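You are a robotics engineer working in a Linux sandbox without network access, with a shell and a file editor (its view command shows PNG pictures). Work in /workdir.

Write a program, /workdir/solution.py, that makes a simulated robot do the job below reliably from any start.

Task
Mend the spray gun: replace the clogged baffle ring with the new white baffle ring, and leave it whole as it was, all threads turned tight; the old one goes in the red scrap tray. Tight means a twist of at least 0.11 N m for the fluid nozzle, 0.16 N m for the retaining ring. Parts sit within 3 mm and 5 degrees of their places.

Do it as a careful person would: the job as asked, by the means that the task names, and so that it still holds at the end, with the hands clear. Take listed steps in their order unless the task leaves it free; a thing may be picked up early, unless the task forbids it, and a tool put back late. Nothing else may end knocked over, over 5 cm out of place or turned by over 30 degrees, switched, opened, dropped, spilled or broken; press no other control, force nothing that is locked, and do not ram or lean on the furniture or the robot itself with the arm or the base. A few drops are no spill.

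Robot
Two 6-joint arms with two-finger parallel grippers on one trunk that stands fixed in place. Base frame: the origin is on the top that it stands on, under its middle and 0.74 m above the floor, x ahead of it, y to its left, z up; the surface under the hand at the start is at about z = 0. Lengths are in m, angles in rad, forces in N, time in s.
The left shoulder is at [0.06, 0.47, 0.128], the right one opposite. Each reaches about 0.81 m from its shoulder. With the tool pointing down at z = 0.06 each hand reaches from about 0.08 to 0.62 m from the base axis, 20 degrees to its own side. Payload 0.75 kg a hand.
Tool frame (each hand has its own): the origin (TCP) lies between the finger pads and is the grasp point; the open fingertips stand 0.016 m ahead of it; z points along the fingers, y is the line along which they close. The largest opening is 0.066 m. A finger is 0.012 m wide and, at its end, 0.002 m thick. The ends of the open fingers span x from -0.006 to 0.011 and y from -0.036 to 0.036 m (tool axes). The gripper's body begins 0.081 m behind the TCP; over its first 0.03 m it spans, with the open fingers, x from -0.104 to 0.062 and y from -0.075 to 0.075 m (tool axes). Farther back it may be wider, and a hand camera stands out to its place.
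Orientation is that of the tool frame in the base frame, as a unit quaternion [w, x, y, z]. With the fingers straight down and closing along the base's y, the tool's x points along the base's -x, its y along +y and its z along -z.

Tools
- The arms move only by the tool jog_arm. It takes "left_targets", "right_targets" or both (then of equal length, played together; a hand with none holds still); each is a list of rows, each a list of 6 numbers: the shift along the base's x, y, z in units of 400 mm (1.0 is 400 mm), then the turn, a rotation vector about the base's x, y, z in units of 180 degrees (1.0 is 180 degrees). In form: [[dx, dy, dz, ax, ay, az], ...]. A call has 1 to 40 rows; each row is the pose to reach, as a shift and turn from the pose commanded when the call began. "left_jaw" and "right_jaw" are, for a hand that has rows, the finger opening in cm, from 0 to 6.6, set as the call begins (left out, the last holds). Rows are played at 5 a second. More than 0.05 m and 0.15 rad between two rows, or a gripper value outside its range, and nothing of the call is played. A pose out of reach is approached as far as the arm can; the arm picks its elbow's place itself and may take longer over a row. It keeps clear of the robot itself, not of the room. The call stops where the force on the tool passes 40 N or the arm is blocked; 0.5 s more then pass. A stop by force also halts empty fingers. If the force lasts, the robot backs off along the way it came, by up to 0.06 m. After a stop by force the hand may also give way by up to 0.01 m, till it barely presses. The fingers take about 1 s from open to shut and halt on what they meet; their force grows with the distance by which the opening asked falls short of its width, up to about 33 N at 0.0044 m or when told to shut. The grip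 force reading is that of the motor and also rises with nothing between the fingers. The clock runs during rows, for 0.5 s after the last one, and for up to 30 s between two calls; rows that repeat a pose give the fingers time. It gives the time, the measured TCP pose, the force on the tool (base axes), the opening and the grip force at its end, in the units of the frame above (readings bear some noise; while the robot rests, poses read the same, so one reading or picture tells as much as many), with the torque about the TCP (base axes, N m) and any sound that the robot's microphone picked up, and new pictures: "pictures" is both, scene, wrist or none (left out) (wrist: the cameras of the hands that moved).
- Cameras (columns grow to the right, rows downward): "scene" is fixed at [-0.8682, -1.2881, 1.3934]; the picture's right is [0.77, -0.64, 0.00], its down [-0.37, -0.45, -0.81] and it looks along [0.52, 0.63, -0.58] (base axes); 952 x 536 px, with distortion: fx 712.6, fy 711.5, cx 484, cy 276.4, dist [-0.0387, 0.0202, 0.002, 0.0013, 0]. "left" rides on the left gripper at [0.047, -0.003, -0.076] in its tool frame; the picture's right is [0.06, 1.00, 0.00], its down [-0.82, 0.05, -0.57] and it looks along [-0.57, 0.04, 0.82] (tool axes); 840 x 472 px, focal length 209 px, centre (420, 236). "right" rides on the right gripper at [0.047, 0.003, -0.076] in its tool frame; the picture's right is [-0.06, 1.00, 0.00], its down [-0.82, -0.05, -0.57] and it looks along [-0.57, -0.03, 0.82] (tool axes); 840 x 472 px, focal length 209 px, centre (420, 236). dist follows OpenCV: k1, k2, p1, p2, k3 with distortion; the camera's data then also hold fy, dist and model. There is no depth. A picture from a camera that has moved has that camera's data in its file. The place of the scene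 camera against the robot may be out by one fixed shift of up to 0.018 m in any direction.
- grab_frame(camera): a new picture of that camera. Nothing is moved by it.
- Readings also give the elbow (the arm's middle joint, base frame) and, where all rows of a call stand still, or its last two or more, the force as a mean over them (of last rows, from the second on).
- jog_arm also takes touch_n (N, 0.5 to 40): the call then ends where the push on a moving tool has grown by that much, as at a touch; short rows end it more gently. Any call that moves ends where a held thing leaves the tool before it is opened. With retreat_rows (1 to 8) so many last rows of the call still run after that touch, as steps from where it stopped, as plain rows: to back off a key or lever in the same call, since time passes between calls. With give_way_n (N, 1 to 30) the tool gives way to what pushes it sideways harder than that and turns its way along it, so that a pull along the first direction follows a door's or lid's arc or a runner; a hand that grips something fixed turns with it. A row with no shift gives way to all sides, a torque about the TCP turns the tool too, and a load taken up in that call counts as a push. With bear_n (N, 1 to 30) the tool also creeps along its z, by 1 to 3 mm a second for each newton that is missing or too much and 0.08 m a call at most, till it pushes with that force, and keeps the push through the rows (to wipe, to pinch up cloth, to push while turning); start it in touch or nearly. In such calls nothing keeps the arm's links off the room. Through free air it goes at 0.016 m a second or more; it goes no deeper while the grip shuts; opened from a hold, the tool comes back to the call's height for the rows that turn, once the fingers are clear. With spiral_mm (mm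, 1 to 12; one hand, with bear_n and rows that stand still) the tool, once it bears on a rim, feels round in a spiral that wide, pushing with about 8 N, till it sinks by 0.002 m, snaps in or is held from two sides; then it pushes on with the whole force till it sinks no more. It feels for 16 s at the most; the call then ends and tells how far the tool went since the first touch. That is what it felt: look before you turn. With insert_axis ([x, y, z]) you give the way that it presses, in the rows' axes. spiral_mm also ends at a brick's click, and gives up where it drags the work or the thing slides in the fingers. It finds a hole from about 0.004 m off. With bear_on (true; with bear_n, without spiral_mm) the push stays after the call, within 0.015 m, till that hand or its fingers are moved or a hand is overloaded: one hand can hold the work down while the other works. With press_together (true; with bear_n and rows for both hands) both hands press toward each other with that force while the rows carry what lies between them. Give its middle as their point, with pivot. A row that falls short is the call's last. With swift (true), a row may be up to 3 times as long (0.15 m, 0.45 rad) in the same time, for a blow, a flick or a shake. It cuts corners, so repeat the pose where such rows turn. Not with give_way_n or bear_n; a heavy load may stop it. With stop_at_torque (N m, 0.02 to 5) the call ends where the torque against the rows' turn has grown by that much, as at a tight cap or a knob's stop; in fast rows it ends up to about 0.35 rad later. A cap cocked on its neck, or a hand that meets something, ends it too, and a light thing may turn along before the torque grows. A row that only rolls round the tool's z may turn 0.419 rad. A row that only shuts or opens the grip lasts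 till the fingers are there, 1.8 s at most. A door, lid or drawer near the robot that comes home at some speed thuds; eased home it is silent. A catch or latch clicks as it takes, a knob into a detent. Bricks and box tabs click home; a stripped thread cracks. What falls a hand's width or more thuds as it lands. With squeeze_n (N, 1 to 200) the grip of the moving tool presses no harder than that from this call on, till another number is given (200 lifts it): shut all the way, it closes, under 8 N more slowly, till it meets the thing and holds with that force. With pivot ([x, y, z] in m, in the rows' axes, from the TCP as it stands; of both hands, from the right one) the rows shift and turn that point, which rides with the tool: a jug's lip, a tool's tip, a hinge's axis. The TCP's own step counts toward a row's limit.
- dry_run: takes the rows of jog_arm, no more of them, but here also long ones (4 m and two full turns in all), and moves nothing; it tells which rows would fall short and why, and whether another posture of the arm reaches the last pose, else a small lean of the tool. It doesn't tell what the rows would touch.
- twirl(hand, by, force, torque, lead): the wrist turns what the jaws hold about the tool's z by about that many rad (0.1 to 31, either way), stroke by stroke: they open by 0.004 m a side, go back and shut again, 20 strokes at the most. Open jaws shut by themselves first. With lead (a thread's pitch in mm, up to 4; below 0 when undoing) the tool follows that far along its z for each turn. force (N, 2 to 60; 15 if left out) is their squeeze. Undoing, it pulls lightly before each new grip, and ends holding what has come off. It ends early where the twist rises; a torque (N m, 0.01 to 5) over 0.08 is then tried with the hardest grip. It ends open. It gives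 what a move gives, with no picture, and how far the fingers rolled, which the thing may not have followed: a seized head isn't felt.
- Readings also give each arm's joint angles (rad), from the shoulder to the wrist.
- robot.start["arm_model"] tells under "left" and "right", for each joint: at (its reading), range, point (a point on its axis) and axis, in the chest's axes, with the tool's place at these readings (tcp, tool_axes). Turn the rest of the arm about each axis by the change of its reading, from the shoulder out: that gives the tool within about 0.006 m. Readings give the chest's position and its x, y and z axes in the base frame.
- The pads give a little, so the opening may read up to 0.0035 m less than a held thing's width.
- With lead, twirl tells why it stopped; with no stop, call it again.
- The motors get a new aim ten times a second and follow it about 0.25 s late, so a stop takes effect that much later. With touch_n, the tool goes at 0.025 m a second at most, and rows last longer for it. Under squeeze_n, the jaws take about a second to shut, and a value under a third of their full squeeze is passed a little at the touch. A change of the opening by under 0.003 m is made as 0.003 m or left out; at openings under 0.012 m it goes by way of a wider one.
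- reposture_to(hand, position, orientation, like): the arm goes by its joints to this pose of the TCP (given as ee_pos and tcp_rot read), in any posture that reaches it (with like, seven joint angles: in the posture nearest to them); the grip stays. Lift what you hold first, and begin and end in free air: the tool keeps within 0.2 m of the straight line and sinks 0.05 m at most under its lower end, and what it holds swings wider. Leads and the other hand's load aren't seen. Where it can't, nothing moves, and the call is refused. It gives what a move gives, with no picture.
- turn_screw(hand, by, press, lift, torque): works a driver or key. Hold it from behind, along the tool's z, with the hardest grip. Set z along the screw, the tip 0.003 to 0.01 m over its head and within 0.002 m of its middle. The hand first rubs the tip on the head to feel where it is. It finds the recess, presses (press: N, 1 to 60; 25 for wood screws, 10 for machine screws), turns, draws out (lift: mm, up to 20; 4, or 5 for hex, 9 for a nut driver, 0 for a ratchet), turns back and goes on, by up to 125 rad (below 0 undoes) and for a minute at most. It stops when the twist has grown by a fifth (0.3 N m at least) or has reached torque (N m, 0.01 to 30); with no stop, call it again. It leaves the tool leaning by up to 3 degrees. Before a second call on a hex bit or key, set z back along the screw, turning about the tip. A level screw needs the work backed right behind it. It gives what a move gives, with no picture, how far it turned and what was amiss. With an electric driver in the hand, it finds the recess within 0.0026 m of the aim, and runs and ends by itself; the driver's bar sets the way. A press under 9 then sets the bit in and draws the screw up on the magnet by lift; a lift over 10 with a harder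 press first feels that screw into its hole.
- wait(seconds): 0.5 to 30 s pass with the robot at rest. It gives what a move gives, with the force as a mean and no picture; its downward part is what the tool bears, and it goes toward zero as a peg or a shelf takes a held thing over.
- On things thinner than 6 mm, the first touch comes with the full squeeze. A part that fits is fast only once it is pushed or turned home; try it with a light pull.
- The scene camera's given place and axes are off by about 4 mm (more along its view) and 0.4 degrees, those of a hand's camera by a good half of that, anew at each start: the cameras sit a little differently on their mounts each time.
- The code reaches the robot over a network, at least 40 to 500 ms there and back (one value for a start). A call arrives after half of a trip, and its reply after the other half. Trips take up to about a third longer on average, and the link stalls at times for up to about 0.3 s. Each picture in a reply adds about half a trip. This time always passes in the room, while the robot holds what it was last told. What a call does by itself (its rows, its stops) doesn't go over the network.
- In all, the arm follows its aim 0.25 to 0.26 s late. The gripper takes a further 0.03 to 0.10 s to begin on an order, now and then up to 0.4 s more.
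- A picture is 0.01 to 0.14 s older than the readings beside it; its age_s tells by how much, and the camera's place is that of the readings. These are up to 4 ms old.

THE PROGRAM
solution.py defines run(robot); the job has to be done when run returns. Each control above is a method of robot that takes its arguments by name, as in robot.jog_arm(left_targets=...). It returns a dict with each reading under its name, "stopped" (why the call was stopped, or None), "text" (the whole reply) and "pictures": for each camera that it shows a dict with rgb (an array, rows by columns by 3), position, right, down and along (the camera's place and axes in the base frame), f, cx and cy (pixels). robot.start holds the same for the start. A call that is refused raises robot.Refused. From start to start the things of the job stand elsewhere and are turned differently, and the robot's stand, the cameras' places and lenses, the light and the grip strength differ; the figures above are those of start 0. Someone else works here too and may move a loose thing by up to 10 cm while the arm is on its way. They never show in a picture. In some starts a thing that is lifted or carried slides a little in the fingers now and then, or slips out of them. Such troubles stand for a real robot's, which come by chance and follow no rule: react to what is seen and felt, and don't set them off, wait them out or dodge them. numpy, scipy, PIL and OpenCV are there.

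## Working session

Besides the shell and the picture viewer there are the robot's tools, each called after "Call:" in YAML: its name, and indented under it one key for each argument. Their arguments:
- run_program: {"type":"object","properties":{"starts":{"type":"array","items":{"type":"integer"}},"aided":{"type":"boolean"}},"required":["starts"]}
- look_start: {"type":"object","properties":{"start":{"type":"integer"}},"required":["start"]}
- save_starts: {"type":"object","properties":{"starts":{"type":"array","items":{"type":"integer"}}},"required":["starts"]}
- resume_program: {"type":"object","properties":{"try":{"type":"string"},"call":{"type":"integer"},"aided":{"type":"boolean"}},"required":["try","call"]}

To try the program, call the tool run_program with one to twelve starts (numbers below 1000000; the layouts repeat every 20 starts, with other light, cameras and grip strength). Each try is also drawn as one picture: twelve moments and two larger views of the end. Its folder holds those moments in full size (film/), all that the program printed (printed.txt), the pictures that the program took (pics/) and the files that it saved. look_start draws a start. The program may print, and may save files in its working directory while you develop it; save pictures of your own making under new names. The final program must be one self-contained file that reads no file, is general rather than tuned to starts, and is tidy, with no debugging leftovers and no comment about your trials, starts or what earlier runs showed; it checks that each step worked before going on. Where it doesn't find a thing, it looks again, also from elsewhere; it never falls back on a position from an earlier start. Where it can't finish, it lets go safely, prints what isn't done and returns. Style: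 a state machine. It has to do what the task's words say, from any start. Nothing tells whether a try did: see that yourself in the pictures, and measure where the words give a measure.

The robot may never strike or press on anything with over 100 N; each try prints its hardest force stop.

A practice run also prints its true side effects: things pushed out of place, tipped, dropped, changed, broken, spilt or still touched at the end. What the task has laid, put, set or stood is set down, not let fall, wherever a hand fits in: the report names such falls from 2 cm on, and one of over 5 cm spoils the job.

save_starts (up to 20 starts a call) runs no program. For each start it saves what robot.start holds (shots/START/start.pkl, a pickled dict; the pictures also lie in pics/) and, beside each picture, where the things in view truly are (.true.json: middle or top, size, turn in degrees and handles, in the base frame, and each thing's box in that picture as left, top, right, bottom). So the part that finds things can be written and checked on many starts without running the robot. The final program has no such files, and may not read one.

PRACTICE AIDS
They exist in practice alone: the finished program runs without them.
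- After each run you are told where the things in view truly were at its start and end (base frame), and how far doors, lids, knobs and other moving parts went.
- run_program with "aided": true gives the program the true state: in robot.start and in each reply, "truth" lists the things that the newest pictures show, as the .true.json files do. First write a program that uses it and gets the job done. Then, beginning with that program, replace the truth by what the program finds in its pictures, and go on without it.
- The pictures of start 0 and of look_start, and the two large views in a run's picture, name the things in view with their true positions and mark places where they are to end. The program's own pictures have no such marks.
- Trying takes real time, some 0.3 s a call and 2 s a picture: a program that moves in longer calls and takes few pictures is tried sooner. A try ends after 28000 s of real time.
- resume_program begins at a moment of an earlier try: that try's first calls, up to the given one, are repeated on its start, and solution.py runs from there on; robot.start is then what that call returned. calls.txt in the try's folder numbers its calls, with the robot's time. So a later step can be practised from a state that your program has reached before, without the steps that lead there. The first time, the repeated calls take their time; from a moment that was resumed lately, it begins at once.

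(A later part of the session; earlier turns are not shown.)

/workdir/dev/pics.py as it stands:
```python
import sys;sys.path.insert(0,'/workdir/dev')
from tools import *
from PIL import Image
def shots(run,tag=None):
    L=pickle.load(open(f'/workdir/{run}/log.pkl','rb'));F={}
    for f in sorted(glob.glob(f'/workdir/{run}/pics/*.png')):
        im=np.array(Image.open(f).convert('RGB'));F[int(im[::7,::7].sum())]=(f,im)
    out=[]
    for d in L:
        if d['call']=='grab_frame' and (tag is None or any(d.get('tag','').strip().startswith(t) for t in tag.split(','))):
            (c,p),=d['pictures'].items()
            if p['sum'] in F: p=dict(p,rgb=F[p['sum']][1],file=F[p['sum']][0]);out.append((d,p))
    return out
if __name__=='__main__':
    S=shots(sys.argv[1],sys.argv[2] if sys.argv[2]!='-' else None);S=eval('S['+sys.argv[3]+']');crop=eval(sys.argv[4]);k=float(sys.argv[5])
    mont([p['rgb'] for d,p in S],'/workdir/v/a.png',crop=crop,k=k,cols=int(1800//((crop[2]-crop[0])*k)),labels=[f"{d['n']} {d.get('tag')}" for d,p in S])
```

```bash
cd /workdir && cat src/60_job.py dev/h2.py dev/b.sh dev/ov2.py
```

```text
# --------------------------------------------------------------------- job

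class Job(Workshop):
    """The steps of the job. Each first sees whether it is still needed, so it can be begun again."""

    CARRY_N, TURN_N = 15, 200           # squeeze
    STROKE = 2.6                        # the wrist rolls this far to either side of its middle

    def survey(self):
        for hand in self.hands:
            hand.anchor(Pose(downward(0), hand.read.t))
            hand.jaws(0.066)
            if not any(hand.calibrate() for _ in itertools.chain([None], self.lookouts(hand))):
                raise Trouble(f'the {hand.side} camera does not show its fingers')
        self.find(self.right, GUN)
        self.find(self.right, BOARD)
        self.retire(self.left)
        self.find(self.left, TRAY)
        for part in (OLD_BAFFLE, NOZZLE, CAP, RING):
            self.note(part, GUN, self.on_gun(part.home))
        self.visit(self.right, BOARD, lambda: Pose(downward(0), self.bodies[BOARD].pose.t + UP * 0.2))
        board = self.bodies[BOARD]
        self.right.glide(Pose(downward(0), board.pose.t + UP * 0.12))
        for _ in range(2):
            self.note(NEW_BAFFLE, BOARD, board.pose @ Pose(t=PIN))
            if self.look(self.right, NEW_BAFFLE, COARSE):
                return
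            board.pose = board.pose @ Pose.upright(0, 0, 0, np.pi)
        raise Trouble('the white baffle ring is not on its pin')

    # -- grasping and setting down

    def grip(self, hand, part, squeeze):
        hand.jaws(0, squeeze)
        if not -2.8 * MM < hand.gap - part.width < 2 * MM:
            hand.jaws(part.width + 14 * MM)
            raise Trouble(f'the fingers did not shut on the {part.name}')

    def pick(self, hand, part):
        """Take a part from where it is and lift it clear."""
        place = self.places[part]
        if place is hand:
            return
        body = self.bodies[part]
        if place is GUN:
            self.visit_gun(hand, part)
            heading, lean = self.stance(hand, part)
        else:
            lean = self.stance(hand, part)[1] if part is not OLD_BAFFLE else 0.0
            heading = self.grasp_heading(hand, part, lean)
            self.visit(hand, place, lambda: Pose(downward(heading, lean), [*body.pose.t[:2], 0.2]))

        def grasp(lift):
            return Pose.upright(*body.pose.t + UP * lift, heading) @ part.grasp(lean)

        hand.jaws(part.width + 16 * MM)
        if place is not GUN:
            hand.glide(grasp(0.06))
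        self.watch(hand, part, COARSE)
        for lift in (22 * MM, 10 * MM, 0):
            hand.settle(grasp(lift), 2.5 if lift else 1.2)
            self.watch(hand, part)
        hand.settle(grasp(0))
        self.grip(hand, part, self.CARRY_N)
        hand.hold(part.solids, body.pose)
        self.places[part] = hand
        start = hand.pose
        for lift in np.arange(4 * MM, (part.clear - body.pose.t[2] if place is GUN else 8 * MM) + 6 * MM, 6 * MM):
            hand.trim(start.shifted(UP * lift))
        self.check_grip(hand, part)

    def grasp_heading(self, hand, part, lean):
        """The heading for taking a part off the board: clear of its neighbours, and fit for the gun."""
        pose = self.bodies[part].pose

        def cost(heading):
            tool = Pose.upright(*pose.t, heading) @ part.grasp(lean)
            total = self.crowding(tool, part) + self.ease(hand, tool) + 0.2 * abs(wrap(heading - 0.7))
            if part is CAP:
                total += self.placing(hand, part, tool.inv() @ pose)[0]
            return total

        return min(np.arange(0, 360, 15) * DEG, key=cost)

    def placing(self, hand, part, inside):
        """The best of the turns that a held part may have on the gun, as (cost, turn)."""
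        return min((self.strain_at_gun(hand, self.on_gun(part.clear + 0.015, yaw) @ inside.inv()), yaw)
                   for yaw in np.arange(0, 2 * np.pi, part.period or 15 * DEG))

    def check_grip(self, hand, part):
        if abs(hand.gap - part.width) > 4 * MM:
            raise Trouble(f'the {part.name} is no longer between the fingers')

    def release(self, hand, part):
        pose = hand.pose @ hand.held.pose
        hand.jaws(part.width + 14 * MM)
        hand.held = None
        self.note(part, hand.station, Pose.upright(*pose.t, pose.yaw))

    def set_down(self, hand, part, station, spot, turn):
        """Lower the held part onto the floor of a station."""
        def over(lift):
            return Pose.upright(*spot() + UP * (station.floor + lift), turn()) @ hand.held.pose.inv()

        self.visit(hand, station, lambda: Pose(over(0).R, [*over(0).t[:2], 0.2]))
        hand.glide(over(0.06))
        self.look(hand, reaches=COARSE)
        hand.settle(over(0.015), 3)
        self.look(hand)
        for lift in (8 * MM, 3 * MM):
            hand.trim(over(lift))
        self.look(hand, reaches=FINE)
        hand.trim(over(-1.5 * MM), learn=0)
        self.check_grip(hand, part)
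        self.release(hand, part)
        body = self.bodies[part]
        body.pose = Pose.upright(*body.pose.t[:2], station.floor, body.pose.yaw)
        hand.glide(hand.pose.shifted(UP * 0.04))
        self.watch(hand, part)

    def park(self, part):
        """Lift a part off the gun and set it down on the board."""
        hand = self.right
        if self.places[part] is not BOARD:
            self.pick(hand, part)

            def spot():
                return self.bodies[BOARD].pose([part.spot, 0, 0])

            def cost(yaw):
                tool = Pose.upright(*spot() + UP * BOARD.floor, yaw) @ hand.held.pose.inv()
                return self.crowding(tool, part) + self.ease(hand, tool) + 0.2 * abs(wrap(tool.yaw - 0.7))

            turn = min(np.arange(0, 360, 15) * DEG, key=cost)
            self.set_down(hand, part, BOARD, spot, lambda: turn)

    def scrap(self, part):
        """Lift a part off the gun and set it down in the tray."""
        hand = self.left
        if self.places[part] is not TRAY:
            self.pick(hand, part)
            self.rise(hand)
            tray = self.bodies[TRAY].pose

            def cost(yaw):
                tool = Pose.upright(*tray.t + UP * TRAY.floor, yaw) @ hand.held.pose.inv()
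                return self.crowding(tool, part) + self.ease(hand, tool) + abs(np.cos(tool.yaw - tray.yaw))

            turn = min(np.arange(0, 360, 15) * DEG, key=cost)
            self.set_down(hand, part, TRAY, lambda: self.bodies[TRAY].pose.t, lambda: turn)

    def fit(self, part):
        """Put a part onto the gun's head."""
        hand = self.right
        if self.places[part] is GUN:
            return
        self.pick(hand, part)
        yaw = self.placing(hand, part, hand.held.pose)[1]

        def over(z):
            return self.on_gun(z, yaw) @ hand.held.pose.inv()

        def height():
            return (hand.pose @ hand.held.pose).t[2]

        self.visit(hand, GUN, lambda: over(part.clear + 0.02))
        self.look(hand, reaches=COARSE)
        for _ in range(4):
            hand.settle(over(part.clear + 5 * MM), 2)
            self.look(hand)
            for _ in range(4):
                hand.settle(over(part.clear))
                self.look(hand, reaches=FINE)
                if hand.miss(over(part.clear)) < 1.6:
                    break
            self.check_grip(hand, part)
            for z in np.linspace(part.clear, part.rest - 2 * MM, int((part.clear - part.rest) / (4 * MM)) + 2)[1:]:
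                hand.trim(over(z), learn=0)
                self.look(hand, reaches=FINE)
                if height() > z + 7 * MM:
                    break
            if height() < part.rest + 2.5 * MM:
                self.release(hand, part)
                self.watch(hand, part)
                return
            for z in np.arange(height() + 4 * MM, part.clear, 6 * MM):
                hand.trim(over(z))
        raise Trouble(f'the {part.name} does not go onto the gun')

    # -- threads

    def turner(self, part):
        """Bring the hand that can stand straight over the gun to a threaded part."""
        pose = Pose(downward(0), self.on_gun(0.185).t)
        hand = min(self.hands, key=lambda hand: self.ease(hand, pose) + 0.3 * (hand is self.left))
        if hand.station is not GUN:
            self.visit_gun(hand, part)
        hand.jaws(part.width + 14 * MM)
        self.watch(hand, part, COARSE)
        return hand

    def take_thread(self, hand, part, wrist):
        """Shut the fingers on a part with the wrist at an angle and its axis on the part's."""
        body = self.bodies[part]

        def centred(lift=0.0):
            return Pose(downward(hand.pose.yaw), self.on_gun(body.pose.t[2] + part.tip + 16 * MM + lift).t)

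        if hand.pose.t[2] > centred(0.015).t[2]:
            hand.glide(centred(0.012))
            self.watch(hand, part)
        hand.roll(wrist - hand.joints[5])
        self.watch(hand, part)
        for _ in range(3):
            hand.settle(centred())
            self.watch(hand, part, FINE)
            if hand.miss(centred()) < 1.8:
                break
        self.grip(hand, part, self.TURN_N)

    def unscrew(self, part):
        """Turn a part till it has risen off its thread, and a little more."""
        if self.places[part] is not GUN:
            return
        hand = self.turner(part)
        for stroke in range(1, 10):
            self.take_thread(hand, part, self.STROKE)
            hand.roll(-2 * self.STROKE)
            hand.jaws(part.width + 14 * MM)
            self.watch(hand, part)
            if stroke >= 5 and self.bodies[part].pose.t[2] > part.rest - 2 * MM:
                return
        raise Trouble(f'the {part.name} does not come loose')

    def tighten(self, part):
        """Screw a part down in short steps till the twist is well over what counts as tight."""
        hand, efforts = self.turner(part), []
        for _ in range(9):
            self.take_thread(hand, part, -self.STROKE)
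            hand.roll(0.05, press=2 * MM)
            twists = [0.0]
            while hand.joints[5] < self.STROKE and min(twists[-2:]) < 1.55 * part.tight:
                hand.roll(0.04 if twists[-1] > 0.045 else 0.13)
                efforts.append(hand.effort())
                twists.append(efforts[-1] - min(np.median(efforts), 0.06))
            hand.roll(-0.02)
            hand.jaws(part.width + 14 * MM)
            self.watch(hand, part)
            if np.sort(twists)[-3:].mean() > 1.3 * part.tight:
                if self.bodies[part].pose.t[2] > part.home + 2.5 * MM:
                    raise Trouble(f'the {part.name} binds before it is home')
                return
        raise Trouble(f'the {part.name} does not get tight')

    def finish(self):
        for hand in self.hands:
            self.retire(hand)

    def recover(self):
        pass


# name: (step, its arguments, the next state, the state to go back to after trouble)
STATES = {
    'find the things': (Job.survey, (), 'unscrew the ring', 'find the things'),
    'unscrew the ring': (Job.unscrew, (RING,), 'take off the ring', 'unscrew the ring'),
    'take off the ring': (Job.park, (RING,), 'take off the cap', 'take off the ring'),
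    'take off the cap': (Job.park, (CAP,), 'unscrew the nozzle', 'take off the cap'),
    'unscrew the nozzle': (Job.unscrew, (NOZZLE,), 'take off the nozzle', 'unscrew the nozzle'),
    'take off the nozzle': (Job.park, (NOZZLE,), 'scrap the old baffle', 'take off the nozzle'),
    'scrap the old baffle': (Job.scrap, (OLD_BAFFLE,), 'fit the new baffle', 'scrap the old baffle'),
    'fit the new baffle': (Job.fit, (NEW_BAFFLE,), 'fit the nozzle', 'fit the new baffle'),
    'fit the nozzle': (Job.fit, (NOZZLE,), 'tighten the nozzle', 'fit the nozzle'),
    'tighten the nozzle': (Job.tighten, (NOZZLE,), 'fit the cap', 'tighten the nozzle'),
    'fit the cap': (Job.fit, (CAP,), 'fit the ring', 'fit the cap'),
    'fit the ring': (Job.fit, (RING,), 'tighten the ring', 'fit the ring'),
    'tighten the ring': (Job.tighten, (RING,), 'clear the hands', 'tighten the ring'),
    'clear the hands': (Job.finish, (), None, 'clear the hands'),
}


# ---- dev harness
import pickle as _pickle, io as _io, sys as _sys, traceback as _tb, time as _time
np.set_printoptions(precision=1,suppress=True,linewidth=220)
U=np.r_[[DEG]*3,[MM]*3]
class Recorder:
    def __init__(s, robot, n0=0):
        s._r = robot; s.Refused = robot.Refused; s.start = robot.start; s.log = []; s.n = n0; s.truth={}; s.pic=None
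        s._keep('start', {}, robot.start)
    def _keep(s, name, kw, rep):
        d = {k: v for k, v in rep.items() if k not in('pictures','text')}
        d['pictures'] = {c: {k: v for k, v in p.items() if k != 'rgb'} for c, p in (rep.get('pictures') or {}).items()}
        for c, p in (rep.get('pictures') or {}).items():
            d['pictures'][c]['sum'] = int(np.asarray(p['rgb'])[::7, ::7].sum()); s.pic=d
        d['call'] = name; d['args'] = kw; d['n'] = s.n
        for t in rep.get('truth') or []:
            if 'centre' in t:
                old=s.truth.get(t['name']);t['n']=s.n
                if old and t['name'] in('spray gun vice','gun parts board','red scrap tray') and np.linalg.norm(np.subtract(old['centre'],t['centre']))>.004: note('MOVED',t['name'],old['centre'],'->',t['centre'],old['yaw'],t['yaw'])
                s.truth[t['name']]=t
        if rep.get('sound'): note('SOUND',rep['sound'])
        s.log.append(d)
    def __getattr__(s, name):
        f = getattr(s._r, name)
        def g(**kw):
            rep = f(**kw); s.n += 1; s._keep(name, kw, rep); return rep
        return g
REC=None;TRACE=[];NOTES=[]
def trace(*a): TRACE.append(f'{REC.n if REC else 0:4d} '+' '.join(map(str,a)))
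def note(*a): trace(*a);NOTES.append(TRACE[-1])
def _consts():
    c={k:v for k,v in globals().items() if isinstance(v,(Part,Station,type)) and getattr(v,'__module__',None)==Pose.__module__}
    c.update({k+'.s':v.solids for k,v in list(c.items()) if isinstance(v,(Part,Station))});c['REC']=REC;return c
def dump(o):
    ids={id(v):k for k,v in _consts().items()};f=_io.BytesIO();p=_pickle.Pickler(f);p.persistent_id=lambda x:ids.get(id(x));p.dump(o);return f.getvalue()
def undump(b):
    u=_pickle.Unpickler(_io.BytesIO(b));u.persistent_load=_consts().__getitem__;return u.load()
_TN={'air cap':'brass air cap'}
def _name(b): 
    return next((k for k,v in globals().items() if isinstance(v,(Part,Station)) and v.solids is b.solids),'NECK' if b.solids in (NECK,POST) else None)
def _truth(part):
    t=REC.truth.get(_TN.get(part.name,part.name))
    return f" true {np.array(t['centre'][:2])*1000} z{t['foot_top_z'][0]*1000:.0f} y{t['yaw']:.0f} t{t['tilt']}" if t and t['n']==REC.n else ''
_fit=View.fit
def _fit2(self,tool,mount,ts,bodies,reaches,start=None):
    out=_fit(self,tool,mount,ts,bodies,reaches,start);Workshop.last=[(_name(b),b.pose.R,b.pose.t,b.support,b.edges) for b in bodies if _name(b)];return out
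View.fit=_fit2
def _record(job,hand,tag,extra=''):
    held=next((p for p,w in job.places.items() if w is hand),None);st=hand.station;B=job.bodies
    d=REC.pic;W=hand.pose;M=hand.mount
    cn={id(v):k for k,v in _consts().items()}
    d.update(tag=tag,state=job.dev_state,fit=(W.R,W.t,M.R,M.t),gap=hand.gap,bodies=[(cn[id(k)],b.pose.R,b.pose.t) for k,b in B.items() if k is st or job.places.get(k) is st],held=hand.held and (cn[id(held)],hand.held.pose.R,hand.held.pose.t))
    s=f'{hand.side[0]} {tag} {extra}'
    if st in B:
        rel=B[st].pose.inv()@W;s+=f' rel{rel.t/MM} h{W.yaw/DEG:.0f} '+' '.join(f'{n[:3]}{a:.0f}/{b:.0f}' for n,_,_,a,b in Workshop.last if b)
        if hand.held:
            p=rel@hand.held.pose;s+=f' | held{p.t/MM} tl{p.R[:2,2]/DEG} in{hand.held.pose.t/MM} {hand.held.support:.0f}/{hand.held.edges:.0f}'+(f' y{wrap(p.yaw,np.pi)/DEG:.1f}' if held is CAP else '')+_truth(held)
    trace(s)
_look=Workshop.look
def _look2(self,hand,focus=None,reaches=MEDIUM):
    ok='FAIL'
    try: ok=bool(_look(self,hand,focus,reaches));return ok
    finally:
        _record(self,hand,'look%d'%reaches[0],ok if focus or ok=='FAIL' else '')
        if focus:
            p=self.bodies[hand.station].pose.inv()@self.bodies[focus].pose;TRACE[-1]+=f' | {focus.name.split()[-1]}{p.t/MM}'+(f' y{wrap(p.yaw,focus.period)/DEG:.1f}' if focus.period else '')+_truth(focus)
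            if ok is not True: NOTES.append(TRACE[-1])
Workshop.look=_look2
_sight=Workshop.sight
def _sight2(self,hand,station):
    ok=_sight(self,hand,station);b=self.bodies.get(station);Workshop.last=[]
    _record(self,hand,'sight',f'{station.name} {ok} {b and b.pose.t[:2]/MM} {b and round(b.pose.yaw/DEG)} err{hand.error/U}');return ok
Workshop.sight=_sight2
_grip=Job.grip
def _grip2(self,hand,part,sq):
    try: _grip(self,hand,part,sq)
    finally: trace('grip',part.name,'%.1f'%(hand.gap/MM))
Job.grip=_grip2
_eff=Arm.effort
def _eff2(self):
    e=_eff(self)
    if ' eff' not in TRACE[-1]: trace('eff')
    TRACE[-1]+=' %.0f'%(e*100);return e
Arm.effort=_eff2
def run(robot):
    global REC
    st=globals().get('STATE');marks={}
    REC=Recorder(robot,st[0] if st else 0)
    if st:
        job,state=undump(st[1])
        for h in job.hands: h.bearing=h.error
    else: job,state=Job(REC),'find the things'
    troubles=0;t0=_time.process_time()
    try:
        while state and state!=globals().get('STOP'):
            job.dev_state=state;marks[REC.n]=dump((job,state));trace('==',state)
            step,args,nxt,back=STATES[state]
            try: globals().get('HOOK',lambda *a:0)(job,state);step(job,*args);state=nxt
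            except (Trouble,robot.Refused) as e:
                note('TROUBLE',state,':',e);troubles+=1
                if troubles>globals().get('TROUBLES',0): break
                job.recover();state=back
        else: job.dev_state=state;marks[REC.n]=dump((job,state))
    except Exception: note(_tb.format_exc()[-900:])
    finally:
        _pickle.dump(REC.log,open('log.pkl','wb'));_pickle.dump(marks,open('marks.pkl','wb'));open('trace.txt','w').write('\n'.join(TRACE)+'\n')
        print('\n'.join(x[:200] for x in NOTES[-8:]));print('END',state,REC.n,'cpu %.0f'%(_time.process_time()-t0))
#!/bin/bash
# b.sh [RUN CALL] [extra python]
cd /workdir; cat src/[1-6]* dev/h2.py > solution.py
if [ -n "$2" ]; then python3 -c "
import pickle,glob
m=pickle.load(open(glob.glob('runs/$1*/marks.pkl')[0],'rb'));print('STATE=',($2,m[$2]))" >> solution.py; shift; shift; fi
echo "$1" >> solution.py; python3 -m py_compile solution.py
import sys;sys.path.insert(0,'/workdir/dev')
from pics import *
load('10','20','30')
# ov2.py RUN n0 n1 [crop] [k]
run=glob.glob(f'/workdir/runs/{sys.argv[1]}*')[0][9:];ns=eval(sys.argv[2])
crop=eval(sys.argv[3]) if len(sys.argv)>3 else (200,0,640,280);k=int(sys.argv[4]) if len(sys.argv)>4 else 2
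ims=[];lab=[]
for d,p in shots(run):
    if d['n'] not in ns: continue
    v=View(p)
    if 'fit' in d and len(sys.argv)<6:
        W=Pose(*d['fit'][:2]);M=Pose(*d['fit'][2:]);v.cover_fingers(M,d['gap'])
        B=[Body(eval(n).solids,Pose(R,t)) for n,R,t in d['bodies']]
        B+=[Body(NECK if len(d['bodies'])==1 else POST,Pose(R,t)) for n,R,t in d['bodies'] if n=='GUN']
        if d['held']: B.append(Body(eval(d['held'][0]).solids,W@Pose(*d['held'][1:])))
        ims.append(draw(v,W@M,B,crop=crop,k=k))
    else: ims.append(draw(v,Pose(),[],crop=crop,k=k))
    lab.append(f"{d['n']} {d.get('tag')}")
mont(ims,'/workdir/v/a.png',cols=max(1,1800//((crop[2]-crop[0])*k)),labels=lab)
```

```bash
cd /workdir && sed -n 19,130p runs/026_start9/trace.txt | cut -c1-260
```

```text
 382 == tighten the nozzle
 384 r look16 True rel[ -0.6  -2.7 177. ] h-174 GUN57/87 NEW45/48 NOZ47/58 | nozzle[  0.1  -0.1 157.4] true [209. -22.] z158 y114 t0
 386 r look8 True rel[ -0.8  -2.4 177.1] h-140 GUN54/76 NEW44/44 NOZ50/58 | nozzle[ -0.   -0.  157.8] true [209. -22.] z158 y114 t0
 393 r look3 True rel[ -0.2   0.4 178.4] h-139 GUN60/81 NEW49/50 NOZ48/58 | nozzle[ -0.   -0.  157.7] true [209. -22.] z158 y114 t0
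 395 r look3 True rel[ -0.6  -0.5 178.2] h-139 GUN58/81 NEW47/47 NOZ47/58 | nozzle[ -0.1   0.  157.6] true [209. -22.] z158 y114 t0
 400 r look3 True rel[  0.2   0.1 179.5] h-139 GUN60/81 NEW50/50 NOZ47/58 | nozzle[ -0.   -0.  157.7] true [209. -22.] z158 y114 t0
 401 grip fluid nozzle 18.4
 403 eff 2 -0 6 6 4 5 1 3 2 2 7 3 6 1 4 1 3 3 -0 3 2 2 1 2 2 0 3 3 3 3 3 2 3 1 1 2 4 3 4 3
 445 r look8 True rel[ -0.1  -0.2 178. ] h-80 GUN44/46 NEW46/46 NOZ47/57 | nozzle[ -0.1  -0.1 155.5] true [210. -21.] z157 y176 t0
 447 r look8 True rel[  0.1   0.8 178.1] h-139 GUN63/83 NEW44/44 NOZ47/58 | nozzle[ -0.    0.  156.1] true [210. -21.] z157 y176 t0
 454 r look3 True rel[  0.8   0.6 174.5] h-140 GUN61/83 NEW44/44 NOZ45/57 | nozzle[ -0.1   0.1 156. ] true [210. -21.] z157 y176 t0
 460 r look3 True rel[ -0.5   0.2 175.4] h-140 GUN62/83 NEW44/45 NOZ47/57 | nozzle[ -0.   0. 156.] true [210. -21.] z157 y176 t0
 461 r look3 True rel[ -0.5   0.2 175.4] h-140 GUN62/83 NEW44/45 NOZ47/57 | nozzle[ -0.  -0. 156.] true [210. -21.] z157 y176 t0
 462 grip fluid nozzle 18.4
 464 eff 5 3 2 3 3 4 3 -0 4 4 0 0 0 3 7 4 5 3 4 1 6 2 -1 3 2 4 2 1 1 5 3 5 3 1 2 3 1 2 2 3
 506 r look8 True rel[  0.1   0.  175.1] h-79 GUN45/46 NEW45/46 NOZ47/58 | nozzle[ -0.1  -0.1 154.3] true [210. -21.] z156 y-123 t0
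 508 r look8 True rel[  0.9  -0.1 175.3] h-140 GUN62/82 NEW44/45 NOZ45/57 | nozzle[ -0.1  -0.  154.7] true [210. -21.] z156 y-123 t0
 510 r look3 True rel[ -0.2   0.4 175.6] h-140 GUN64/85 NEW43/43 NOZ45/57 | nozzle[ -0.1   0.  154.8] true [210. -21.] z156 y-123 t0
 511 r look3 True rel[ -0.1   0.4 175.5] h-140 GUN64/85 NEW43/43 NOZ47/57 | nozzle[ -0.1   0.  154.8] true [210. -21.] z156 y-123 t0
 512 r look3 True rel[ -0.2   0.4 175.6] h-140 GUN64/85 NEW43/43 NOZ46/57 | nozzle[ -0.1  -0.  154.8] true [210. -21.] z156 y-123 t0
 513 grip fluid nozzle 18.4
 515 eff 4 4 4 2 4 4 2 3 6 4 4 3 2 4 3 2 1 4 1 4 4 1 4 1 2 3 1 3 3 1 4 2 2 1 0 3 1 4 2 3
 557 r look8 True rel[ -0.5  -0.2 174.9] h-80 GUN45/46 NEW46/46 NOZ51/58 | nozzle[ -0.1  -0.1 153.1] true [210. -21.] z155 y-63 t0
 559 r look8 True rel[  0.6   0.4 174.6] h-141 GUN62/87 NEW43/44 NOZ47/56 | nozzle[ -0.1   0.  153.5] true [210. -21.] z155 y-63 t0
 563 r look3 True rel[ -0.3   0.5 172.7] h-141 GUN61/86 NEW40/43 NOZ47/57 | nozzle[ -0.1   0.  153.6] true [210. -21.] z155 y-63 t0
 564 r look3 True rel[ -0.3   0.5 172.7] h-141 GUN62/86 NEW41/43 NOZ47/57 | nozzle[ -0.1   0.  153.6] true [210. -21.] z155 y-63 t0
 565 r look3 True rel[ -0.3   0.5 172.8] h-141 GUN61/86 NEW40/43 NOZ48/57 | nozzle[ -0.1   0.  153.7] true [210. -21.] z155 y-63 t0
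 566 grip fluid nozzle 18.4
 568 eff 5 1 3 3 4 2 4 3 2 2 3 3 3 5 0 4 4 4 4 2 7 6 4 2 4 11 12 18 20 21
 600 r look8 True rel[  0.1  -0.1 172.1] h15 GUN48/80 NEW41/42 NOZ47/58 | nozzle[ -0.    0.1 152.3] true [210. -21.] z154 y93 t0
 600 == fit the cap
 603 r sight parts board True [ 238.4 -294.1] -101 err[-1.1 -0.4 -0.   0.   0.  -0.4] rel[ 34.   -2.9 203.1] h75 
 606 r look16 True rel[30.8 -2.9 92.2] h75 BOA60/61 CAP110/116 | cap[33.6 -1.1  8.1] y55.4 true [ 232. -326.] z8 y-43 t0
 608 r look8 True rel[30.  -0.7 56.1] h75 BOA45/49 CAP104/114 | cap[33.4 -0.9  8.1] y55.4 true [ 232. -326.] z8 y-43 t0
 612 r look8 True rel[30.6 -0.4 46.7] h75 BOA41/48 CAP103/115 | cap[33.4 -0.9  8. ] y55.8 true [ 232. -326.] z8 y-43 t0
 619 r look8 True rel[29.5 -0.1 35.9] h75 BOA34/41 CAP104/116 | cap[33.4 -0.8  7.9] y55.5 true [ 232. -326.] z8 y-43 t0
 624 grip air cap 27.5
 629 r sight spray gun True [209.1 -26.5] -85 err[-1.3 -0.5  0.   0.   0.  -1.9] rel[ -4.3   4.5 231.4] h35  | held[ -2.7   1.7 204.9] tl[-0.5  0.3] in[ 2.8  0.1 26.5] 84/87 y0.4 true [210. -22.] z204 y-83 t0
 630 r look16  rel[ -1.2   2.1 229.5] h35 GUN44/73 NOZ14/15 NEW20/24 | held[  0.1  -0.4 203. ] tl[ 0.3 -0.2] in[ 2.8  0.1 26.6] 82/86 y0.3 true [210. -22.] z204 y-83 t0
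 633 r look8  rel[ -1.6   3.2 213.8] h35 GUN46/72 NOZ5/5 NEW14/16 | held[ -0.2   0.6 187.4] tl[ 0.1 -0.1] in[ 2.9  0.1 26.5] 79/85 y-0.0 true [211. -21.] z188 y-84 t0
 636 r look3  rel[ -1.6   3.  211.6] h35 GUN46/72 NEW9/9 | held[  0.    0.2 185.2] tl[-0.3  0.2] in[ 2.9  0.1 26.5] 79/85 y-0.0 true [210. -21.] z186 y-84 t1
 638 r look3  rel[ -0.8   2.7 206.1] h35 GUN46/72 NEW1/1 | held[  1.   -0.2 179.7] tl[-0.7  0.4] in[ 2.9  0.1 26.5] 82/86 y-0.0 true [210. -22.] z180 y-84 t1
 640 r look3  rel[ -1.6   3.  204.9] h35 GUN47/72 NEW3/3 | held[  0.1   0.2 178.4] tl[-0.6  0.3] in[ 2.8  0.1 26.5] 81/86 y-0.0 true [210. -22.] z179 y-84 t1
 642 r look3  rel[ -0.5   2.7 195.3] h35 GUN45/69 | held[  1.   -0.  168.9] tl[-0.2  0.2] in[ 2.9  0.1 26.5] 83/85 y-0.0 true [210. -23.] z169 y-84 t1
 644 r look3  rel[ -1.8   3.4 195.2] h35 GUN44/69 | held[ -0.4   0.6 168.8] tl[0.1 0.1] in[ 3.   0.  26.4] 80/85 y0.0 true [210. -21.] z170 y-84 t0
 646 r look3  rel[ -0.9   2.  187. ] h35 GUN46/69 | held[  0.5  -0.8 160.6] tl[-0.   0.5] in[ 3.   0.  26.5] 81/85 y0.1 true [209. -22.] z161 y-84 t1
 648 r look3  rel[ -2.    3.  186.2] h35 GUN46/69 | held[ -0.6   0.2 159.7] tl[0.3 0.4] in[ 3.   0.  26.5] 80/85 y-0.1 true [210. -21.] z161 y-84 t0
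 650 r look3  rel[ -1.3   3.  182. ] h35 GUN46/69 | held[  0.4   0.  155.6] tl[-0.5  0.7] in[ 2.9  0.1 26.5] 82/85 y-0.1 true [210. -22.] z157 y-84 t1
 652 r look3  rel[ -1.7   2.9 181.1] h35 GUN46/69 | held[ -0.    0.  154.5] tl[-0.5  0.8] in[ 2.9  0.  26.6] 82/85 y0.4 true [210. -21.] z155 y-83 t1
 654 r look8 True rel[ -1.1   2.8 180.4] h35 GUN45/69 NOZ16/16 CAP100/115 | cap[ -0.1  -0.  152.5] y0.4 true [210. -21.] z154 y-83 t0
 654 == fit the ring
 657 r sight parts board True [ 239.6 -292.7] -101 err[-0.7 -0.2  0.   0.   0.   0.8] rel[ 83.6   1.1 201. ] h44 
 660 r look16 True rel[79.   3.7 87.7] h46 BOA58/61 RIN96/96 | ring[80.1  3.1  8.1] true [ 229. -373.] z8 y-29 t0
 663 r look8 True rel[77.4  4.1 51.8] h45 BOA49/58 RIN96/96 | ring[80.1  2.8  8.3] true [ 229. -373.] z8 y-29 t0
 665 r look8 True rel[77.4  4.6 39.4] h45 BOA44/56 RIN94/96 | ring[80.2  2.7  8.3] true [ 229. -373.] z8 y-29 t0
 669 r look8 True rel[77.2  4.7 30.6] h45 BOA44/54 RIN95/96 | ring[80.1  2.7  8.3] true [ 229. -373.] z8 y-29 t0
 670 grip retaining ring 44.8
 675 r sight spray gun True [211.6 -33.3] -85 err[-3.5 -1.6  0.   0.   0.  -3.5] rel[-11.5  -3.2 239.6] h-175  | held[-10.4   0.  217.1] tl[-3.  0.] in[ 2.6  0.  22.7] 52/81 true [210. -20.] z217 y111 t0
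 676 r look16  rel[ -4.   -1.6 240.1] h-175 GUN48/67 CAP7/7 | held[ -3.5   1.5 217.5] tl[-1.2  0.4] in[ 2.7  0.  22.7] 52/81 true [210. -20.] z217 y111 t0
 679 r look8  rel[ -0.1  -4.4 220.9] h-175 GUN55/71 | held[  0.1  -0.8 198.5] tl[-0.7 -0.6] in[ 3.   0.  22.5] 54/82 true [209. -24.] z198 y111 t1
 686 r look3  rel[  0.4  -3.1 217.9] h-175 GUN55/72 | held[  0.7   0.7 195.5] tl[-0.8 -1.1] in[ 3.1  0.  22.5] 57/82 true [211. -25.] z194 y111 t1
 688 r look3  rel[  0.3  -3.7 217.9] h-175 GUN55/72 | held[  0.5   0.  195.6] tl[-0.8 -0.8] in[ 3.  -0.  22.4] 58/82 true [210. -25.] z194 y111 t1
 689 r look3  rel[  0.3  -3.6 217.9] h-175 GUN55/72 | held[  0.5  -0.  195.5] tl[-0.8 -0.7] in[ 3.  -0.1 22.5] 57/82 true [210. -25.] z194 y111 t1
 690 r look3  rel[  0.2  -3.7 217.9] h-175 GUN57/72 | held[  0.4   0.  195.5] tl[-0.8 -0.8] in[ 3.1 -0.  22.4] 55/82 true [210. -25.] z194 y111 t1
 692 r look3  rel[  0.6  -4.  212.7] h-175 GUN58/73 | held[  1.   -0.2 190.4] tl[-1.  -0.8] in[ 3.2  0.  22.4] 67/82 true [210. -25.] z189 y111 t1
 694 r look3  rel[ -0.1  -4.  209.8] h-175 GUN57/73 | held[  0.4  -0.4 187.4] tl[-1.3 -0.5] in[ 3.1  0.  22.5] 70/81 true [210. -25.] z187 y111 t0
 696 r look3  rel[ -0.6  -2.7 203.1] h-175 GUN55/72 | held[ -0.4   0.8 180.5] tl[-0.6 -0.6] in[ 2.7 -0.  22.7] 77/82 true [211. -24.] z179 y111 t1
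 698 r look3  rel[  0.6  -3.2 200.3] h-175 GUN52/73 | held[  0.9   0.2 177.7] tl[-0.9 -0.3] in[ 2.7 -0.  22.7] 77/82 true [211. -25.] z176 y111 t1
 700 r look3  rel[  0.9  -3.5 199.3] h-175 GUN55/73 | held[  1.3  -0.1 176.8] tl[-1.1 -0.4] in[ 2.8 -0.1 22.7] 77/82 true [211. -25.] z175 y111 t1
 702 r look3  rel[  0.2  -3.3 192.5] h-175 GUN56/73 | held[  0.5   0.2 169.9] tl[-0.9 -0.5] in[ 2.8 -0.1 22.6] 77/82 true [211. -25.] z169 y111 t1
 704 r look3  rel[ -1.1  -2.8 192. ] h-175 GUN55/72 | held[ -1.1   0.8 169.5] tl[-0.3 -0.7] in[ 2.8 -0.1 22.6] 76/82 true [211. -23.] z169 y111 t2
 706 r look3  rel[ -0.9  -2.7 192.7] h-175 GUN53/72 | held[ -1.1   1.  170.1] tl[ 0.5 -0.9] in[ 2.7 -0.  22.7] 73/81 true [211. -23.] z168 y111 t3
 712 r look8  rel[ -1.4  -3.8 220.3] h-175 GUN54/70 | held[ -1.5   0.1 197.9] tl[ 0.  -1.4] in[ 3.  -0.1 22.6] 56/81 true [211. -24.] z197 y111 t2
 715 r look3  rel[ -0.   -3.6 217.4] h-175 GUN59/73 | held[ -0.2  -0.2 194.9] tl[ 0.2 -0. ] in[ 3.1 -0.1 22.5] 60/81 true [211. -26.] z194 y111 t2
 717 r look3  rel[  1.5  -3.9 213.8] h-175 GUN57/75 | held[  1.9  -0.4 191.4] tl[-0.7  0.1] in[ 3.3  0.1 22.4] 64/81 true [211. -27.] z190 y111 t1
 719 r look3  rel[  1.   -3.5 208.5] h-175 GUN55/75 | held[  1.3  -0.3 186. ] tl[-0.6  0.4] in[ 3.   0.1 22.5] 68/81 true [211. -26.] z184 y111 t1
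 721 r look3  rel[  0.3  -3.4 204.3] h-175 GUN55/75 | held[  0.5  -0.4 181.7] tl[-0.6  0.9] in[ 2.8 -0.  22.6] 77/81 true [211. -26.] z180 y111 t1
 723 r look3  rel[  0.   -3.1 201. ] h-174 GUN56/75 | held[  0.2  -0.3 178.3] tl[-0.5  1. ] in[ 2.7 -0.  22.7] 76/81 true [211. -26.] z177 y111 t1
 725 r look3  rel[ -0.   -2.8 193.7] h-174 GUN55/75 | held[ -0.1   0.5 171.3] tl[0.1 0.3] in[ 3.   0.  22.4] 75/81 true [212. -25.] z170 y111 t2
 727 r look3  rel[ -0.2  -3.4 194. ] h-175 GUN57/76 | held[ -0.3  -0.3 171.4] tl[0.1 0.7] in[ 2.8 -0.  22.6] 76/81 true [211. -25.] z170 y111 t2
 729 r look3  rel[ -0.2  -3.2 193. ] h-175 GUN53/76 | held[ -0.6  -0.2 170.3] tl[0.9 0.7] in[ 2.6  0.  22.7] 73/81 true [211. -24.] z168 y111 t3
 731 r look3  rel[ -0.3  -3.3 192.8] h-174 GUN55/75 | held[ -0.5  -0.2 170.1] tl[0.5 0.7] in[ 2.7  0.  22.6] 76/81 true [211. -25.] z168 y111 t2
 742 r look8  rel[  0.1  -3.5 219.3] h-175 GUN59/72 | held[ -0.4   0.  196.8] tl[ 1.1 -0.3] in[ 3.1 -0.  22.6] 59/81 true [211. -25.] z195 y111 t3
 746 r look3  rel[  0.1  -3.  216.3] h-175 GUN56/74 | held[ -0.2   0.3 193.7] tl[0.5 0.2] in[ 2.9 -0.1 22.7] 64/82 true [212. -25.] z193 y111 t2
 748 r look3  rel[  0.2  -2.8 213.4] h-175 GUN57/74 | held[  0.2   0.7 191. ] tl[ 0.1 -0.1] in[ 3.2  0.  22.4] 69/81 true [212. -25.] z190 y111 t2
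 750 r look3  rel[ -0.5  -3.2 207.3] h-175 GUN58/75 | held[ -0.6  -0.1 184.7] tl[0.2 0.5] in[ 2.9 -0.  22.6] 73/80 true [211. -24.] z183 y111 t2
 752 r look3  rel[  0.3  -3.2 202.1] h-174 GUN59/76 | held[  0.7  -0.3 179.5] tl[-0.9  1.2] in[ 2.8  0.  22.6] 77/81 true [211. -25.] z178 y111 t1
 753 r look3  rel[  0.3  -3.1 202.2] h-174 GUN58/76 | held[  0.7  -0.3 179.5] tl[-0.9  1.3] in[ 2.7  0.  22.7] 76/81 true [211. -25.] z178 y111 t1
 755 r look3  rel[ -1.2  -2.3 193.8] h-174 GUN52/76 | held[ -1.3   0.8 171.1] tl[0.2 0.6] in[ 2.8  0.  22.7] 74/80 true [212. -23.] z170 y111 t2
 757 r look3  rel[ -0.3  -2.7 194. ] h-175 GUN55/76 | held[ -0.3   0.4 171.5] tl[-0.1  0.6] in[ 2.9 -0.  22.5] 76/81 true [212. -24.] z170 y111 t2
 759 r look3  rel[ -0.6  -2.5 192.5] h-174 GUN55/76 | held[ -0.9   0.7 169.9] tl[0.6 0.4] in[ 2.8 -0.1 22.6] 75/81 true [212. -24.] z168 y112 t2
 761 r look3  rel[ -1.4  -2.4 192.2] h-174 GUN53/76 | held[ -2.    1.1 170.1] tl[ 1.5 -0.1] in[ 3.1  0.1 22.2] 69/81 true [212. -23.] z167 y111 t3
 769 r look8  rel[ -1.   -3.4 222.4] h-175 GUN56/73 | held[ -1.2  -0.1 200.3] tl[0.7 0.5] in[ 3.2  0.1 22.1] 54/81 true [211. -25.] z198 y111 t3
 776 r look3  rel[ -0.4  -3.5 214.9] h-174 GUN56/74 | held[ -0.4  -0.  192.8] tl[0.4 0.2] in[ 3.4  0.2 22.1] 59/81 true [211. -26.] z190 y111 t3
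 778 r look3  rel[  0.   -3.4 212.1] h-175 GUN55/75 | held[  0.3  -0.2 189.8] tl[-0.3  0.7] in[ 3.2  0.2 22.2] 64/81 true [211. -26.] z187 y111 t2
 780 r look3  rel[ -0.2  -3.5 210.7] h-175 GUN57/75 | held[  0.1  -0.4 188.4] tl[-0.5  0.9] in[ 3.2  0.2 22.2] 64/81 true [211. -26.] z186 y111 t2
 782 r look3  rel[ -1.6  -2.5 201.6] h-175 GUN55/77 | held[ -1.6   0.2 179. ] tl[0.1 1.5] in[ 2.7  0.1 22.5] 72/81 true [211. -24.] z177 y111 t3
 784 r look3  rel[  0.7  -3.6 201.2] h-174 GUN54/78 | held[  1.   -0.7 178.9] tl[-0.6  1.4] in[ 2.9  0.2 22.3] 69/81 true [211. -27.] z176 y112 t2
 786 r look3  rel[  0.   -3.  194.9] h-175 GUN58/77 | held[ -0.1   0.2 172.7] tl[0.5 0.7] in[ 3.1  0.1 22.2] 72/81 true [211. -26.] z170 y111 t3
 788 r look3  rel[  0.   -3.  194.6] h-175 GUN56/77 | held[ -0.2   0.1 172.2] tl[0.5 0.8] in[ 2.9  0.  22.4] 74/81 true [211. -25.] z169 y111 t3
 790 r look3  rel[ -0.1  -2.7 193.1] h-175 GUN53/77 | held[ -0.5   0.5 170.9] tl[1.  0.5] in[ 3.   0.  22.3] 70/81 true [211. -25.] z168 y111 t3
 792 r look3  rel[ -0.7  -2.5 193. ] h-175 GUN55/78 | held[ -1.    0.6 170.7] tl[0.8 0.9] in[ 3.   0.1 22.3] 71/81 true [211. -25.] z168 y111 t3
 796 TROUBLE fit the ring : the retaining ring does not go onto the gun
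```

```bash
cd /workdir && python3 dev/ov2.py 026 '[675,676,679,690,696,702]' '(200,0,640,300)' 2
```

```text
(no output)
```

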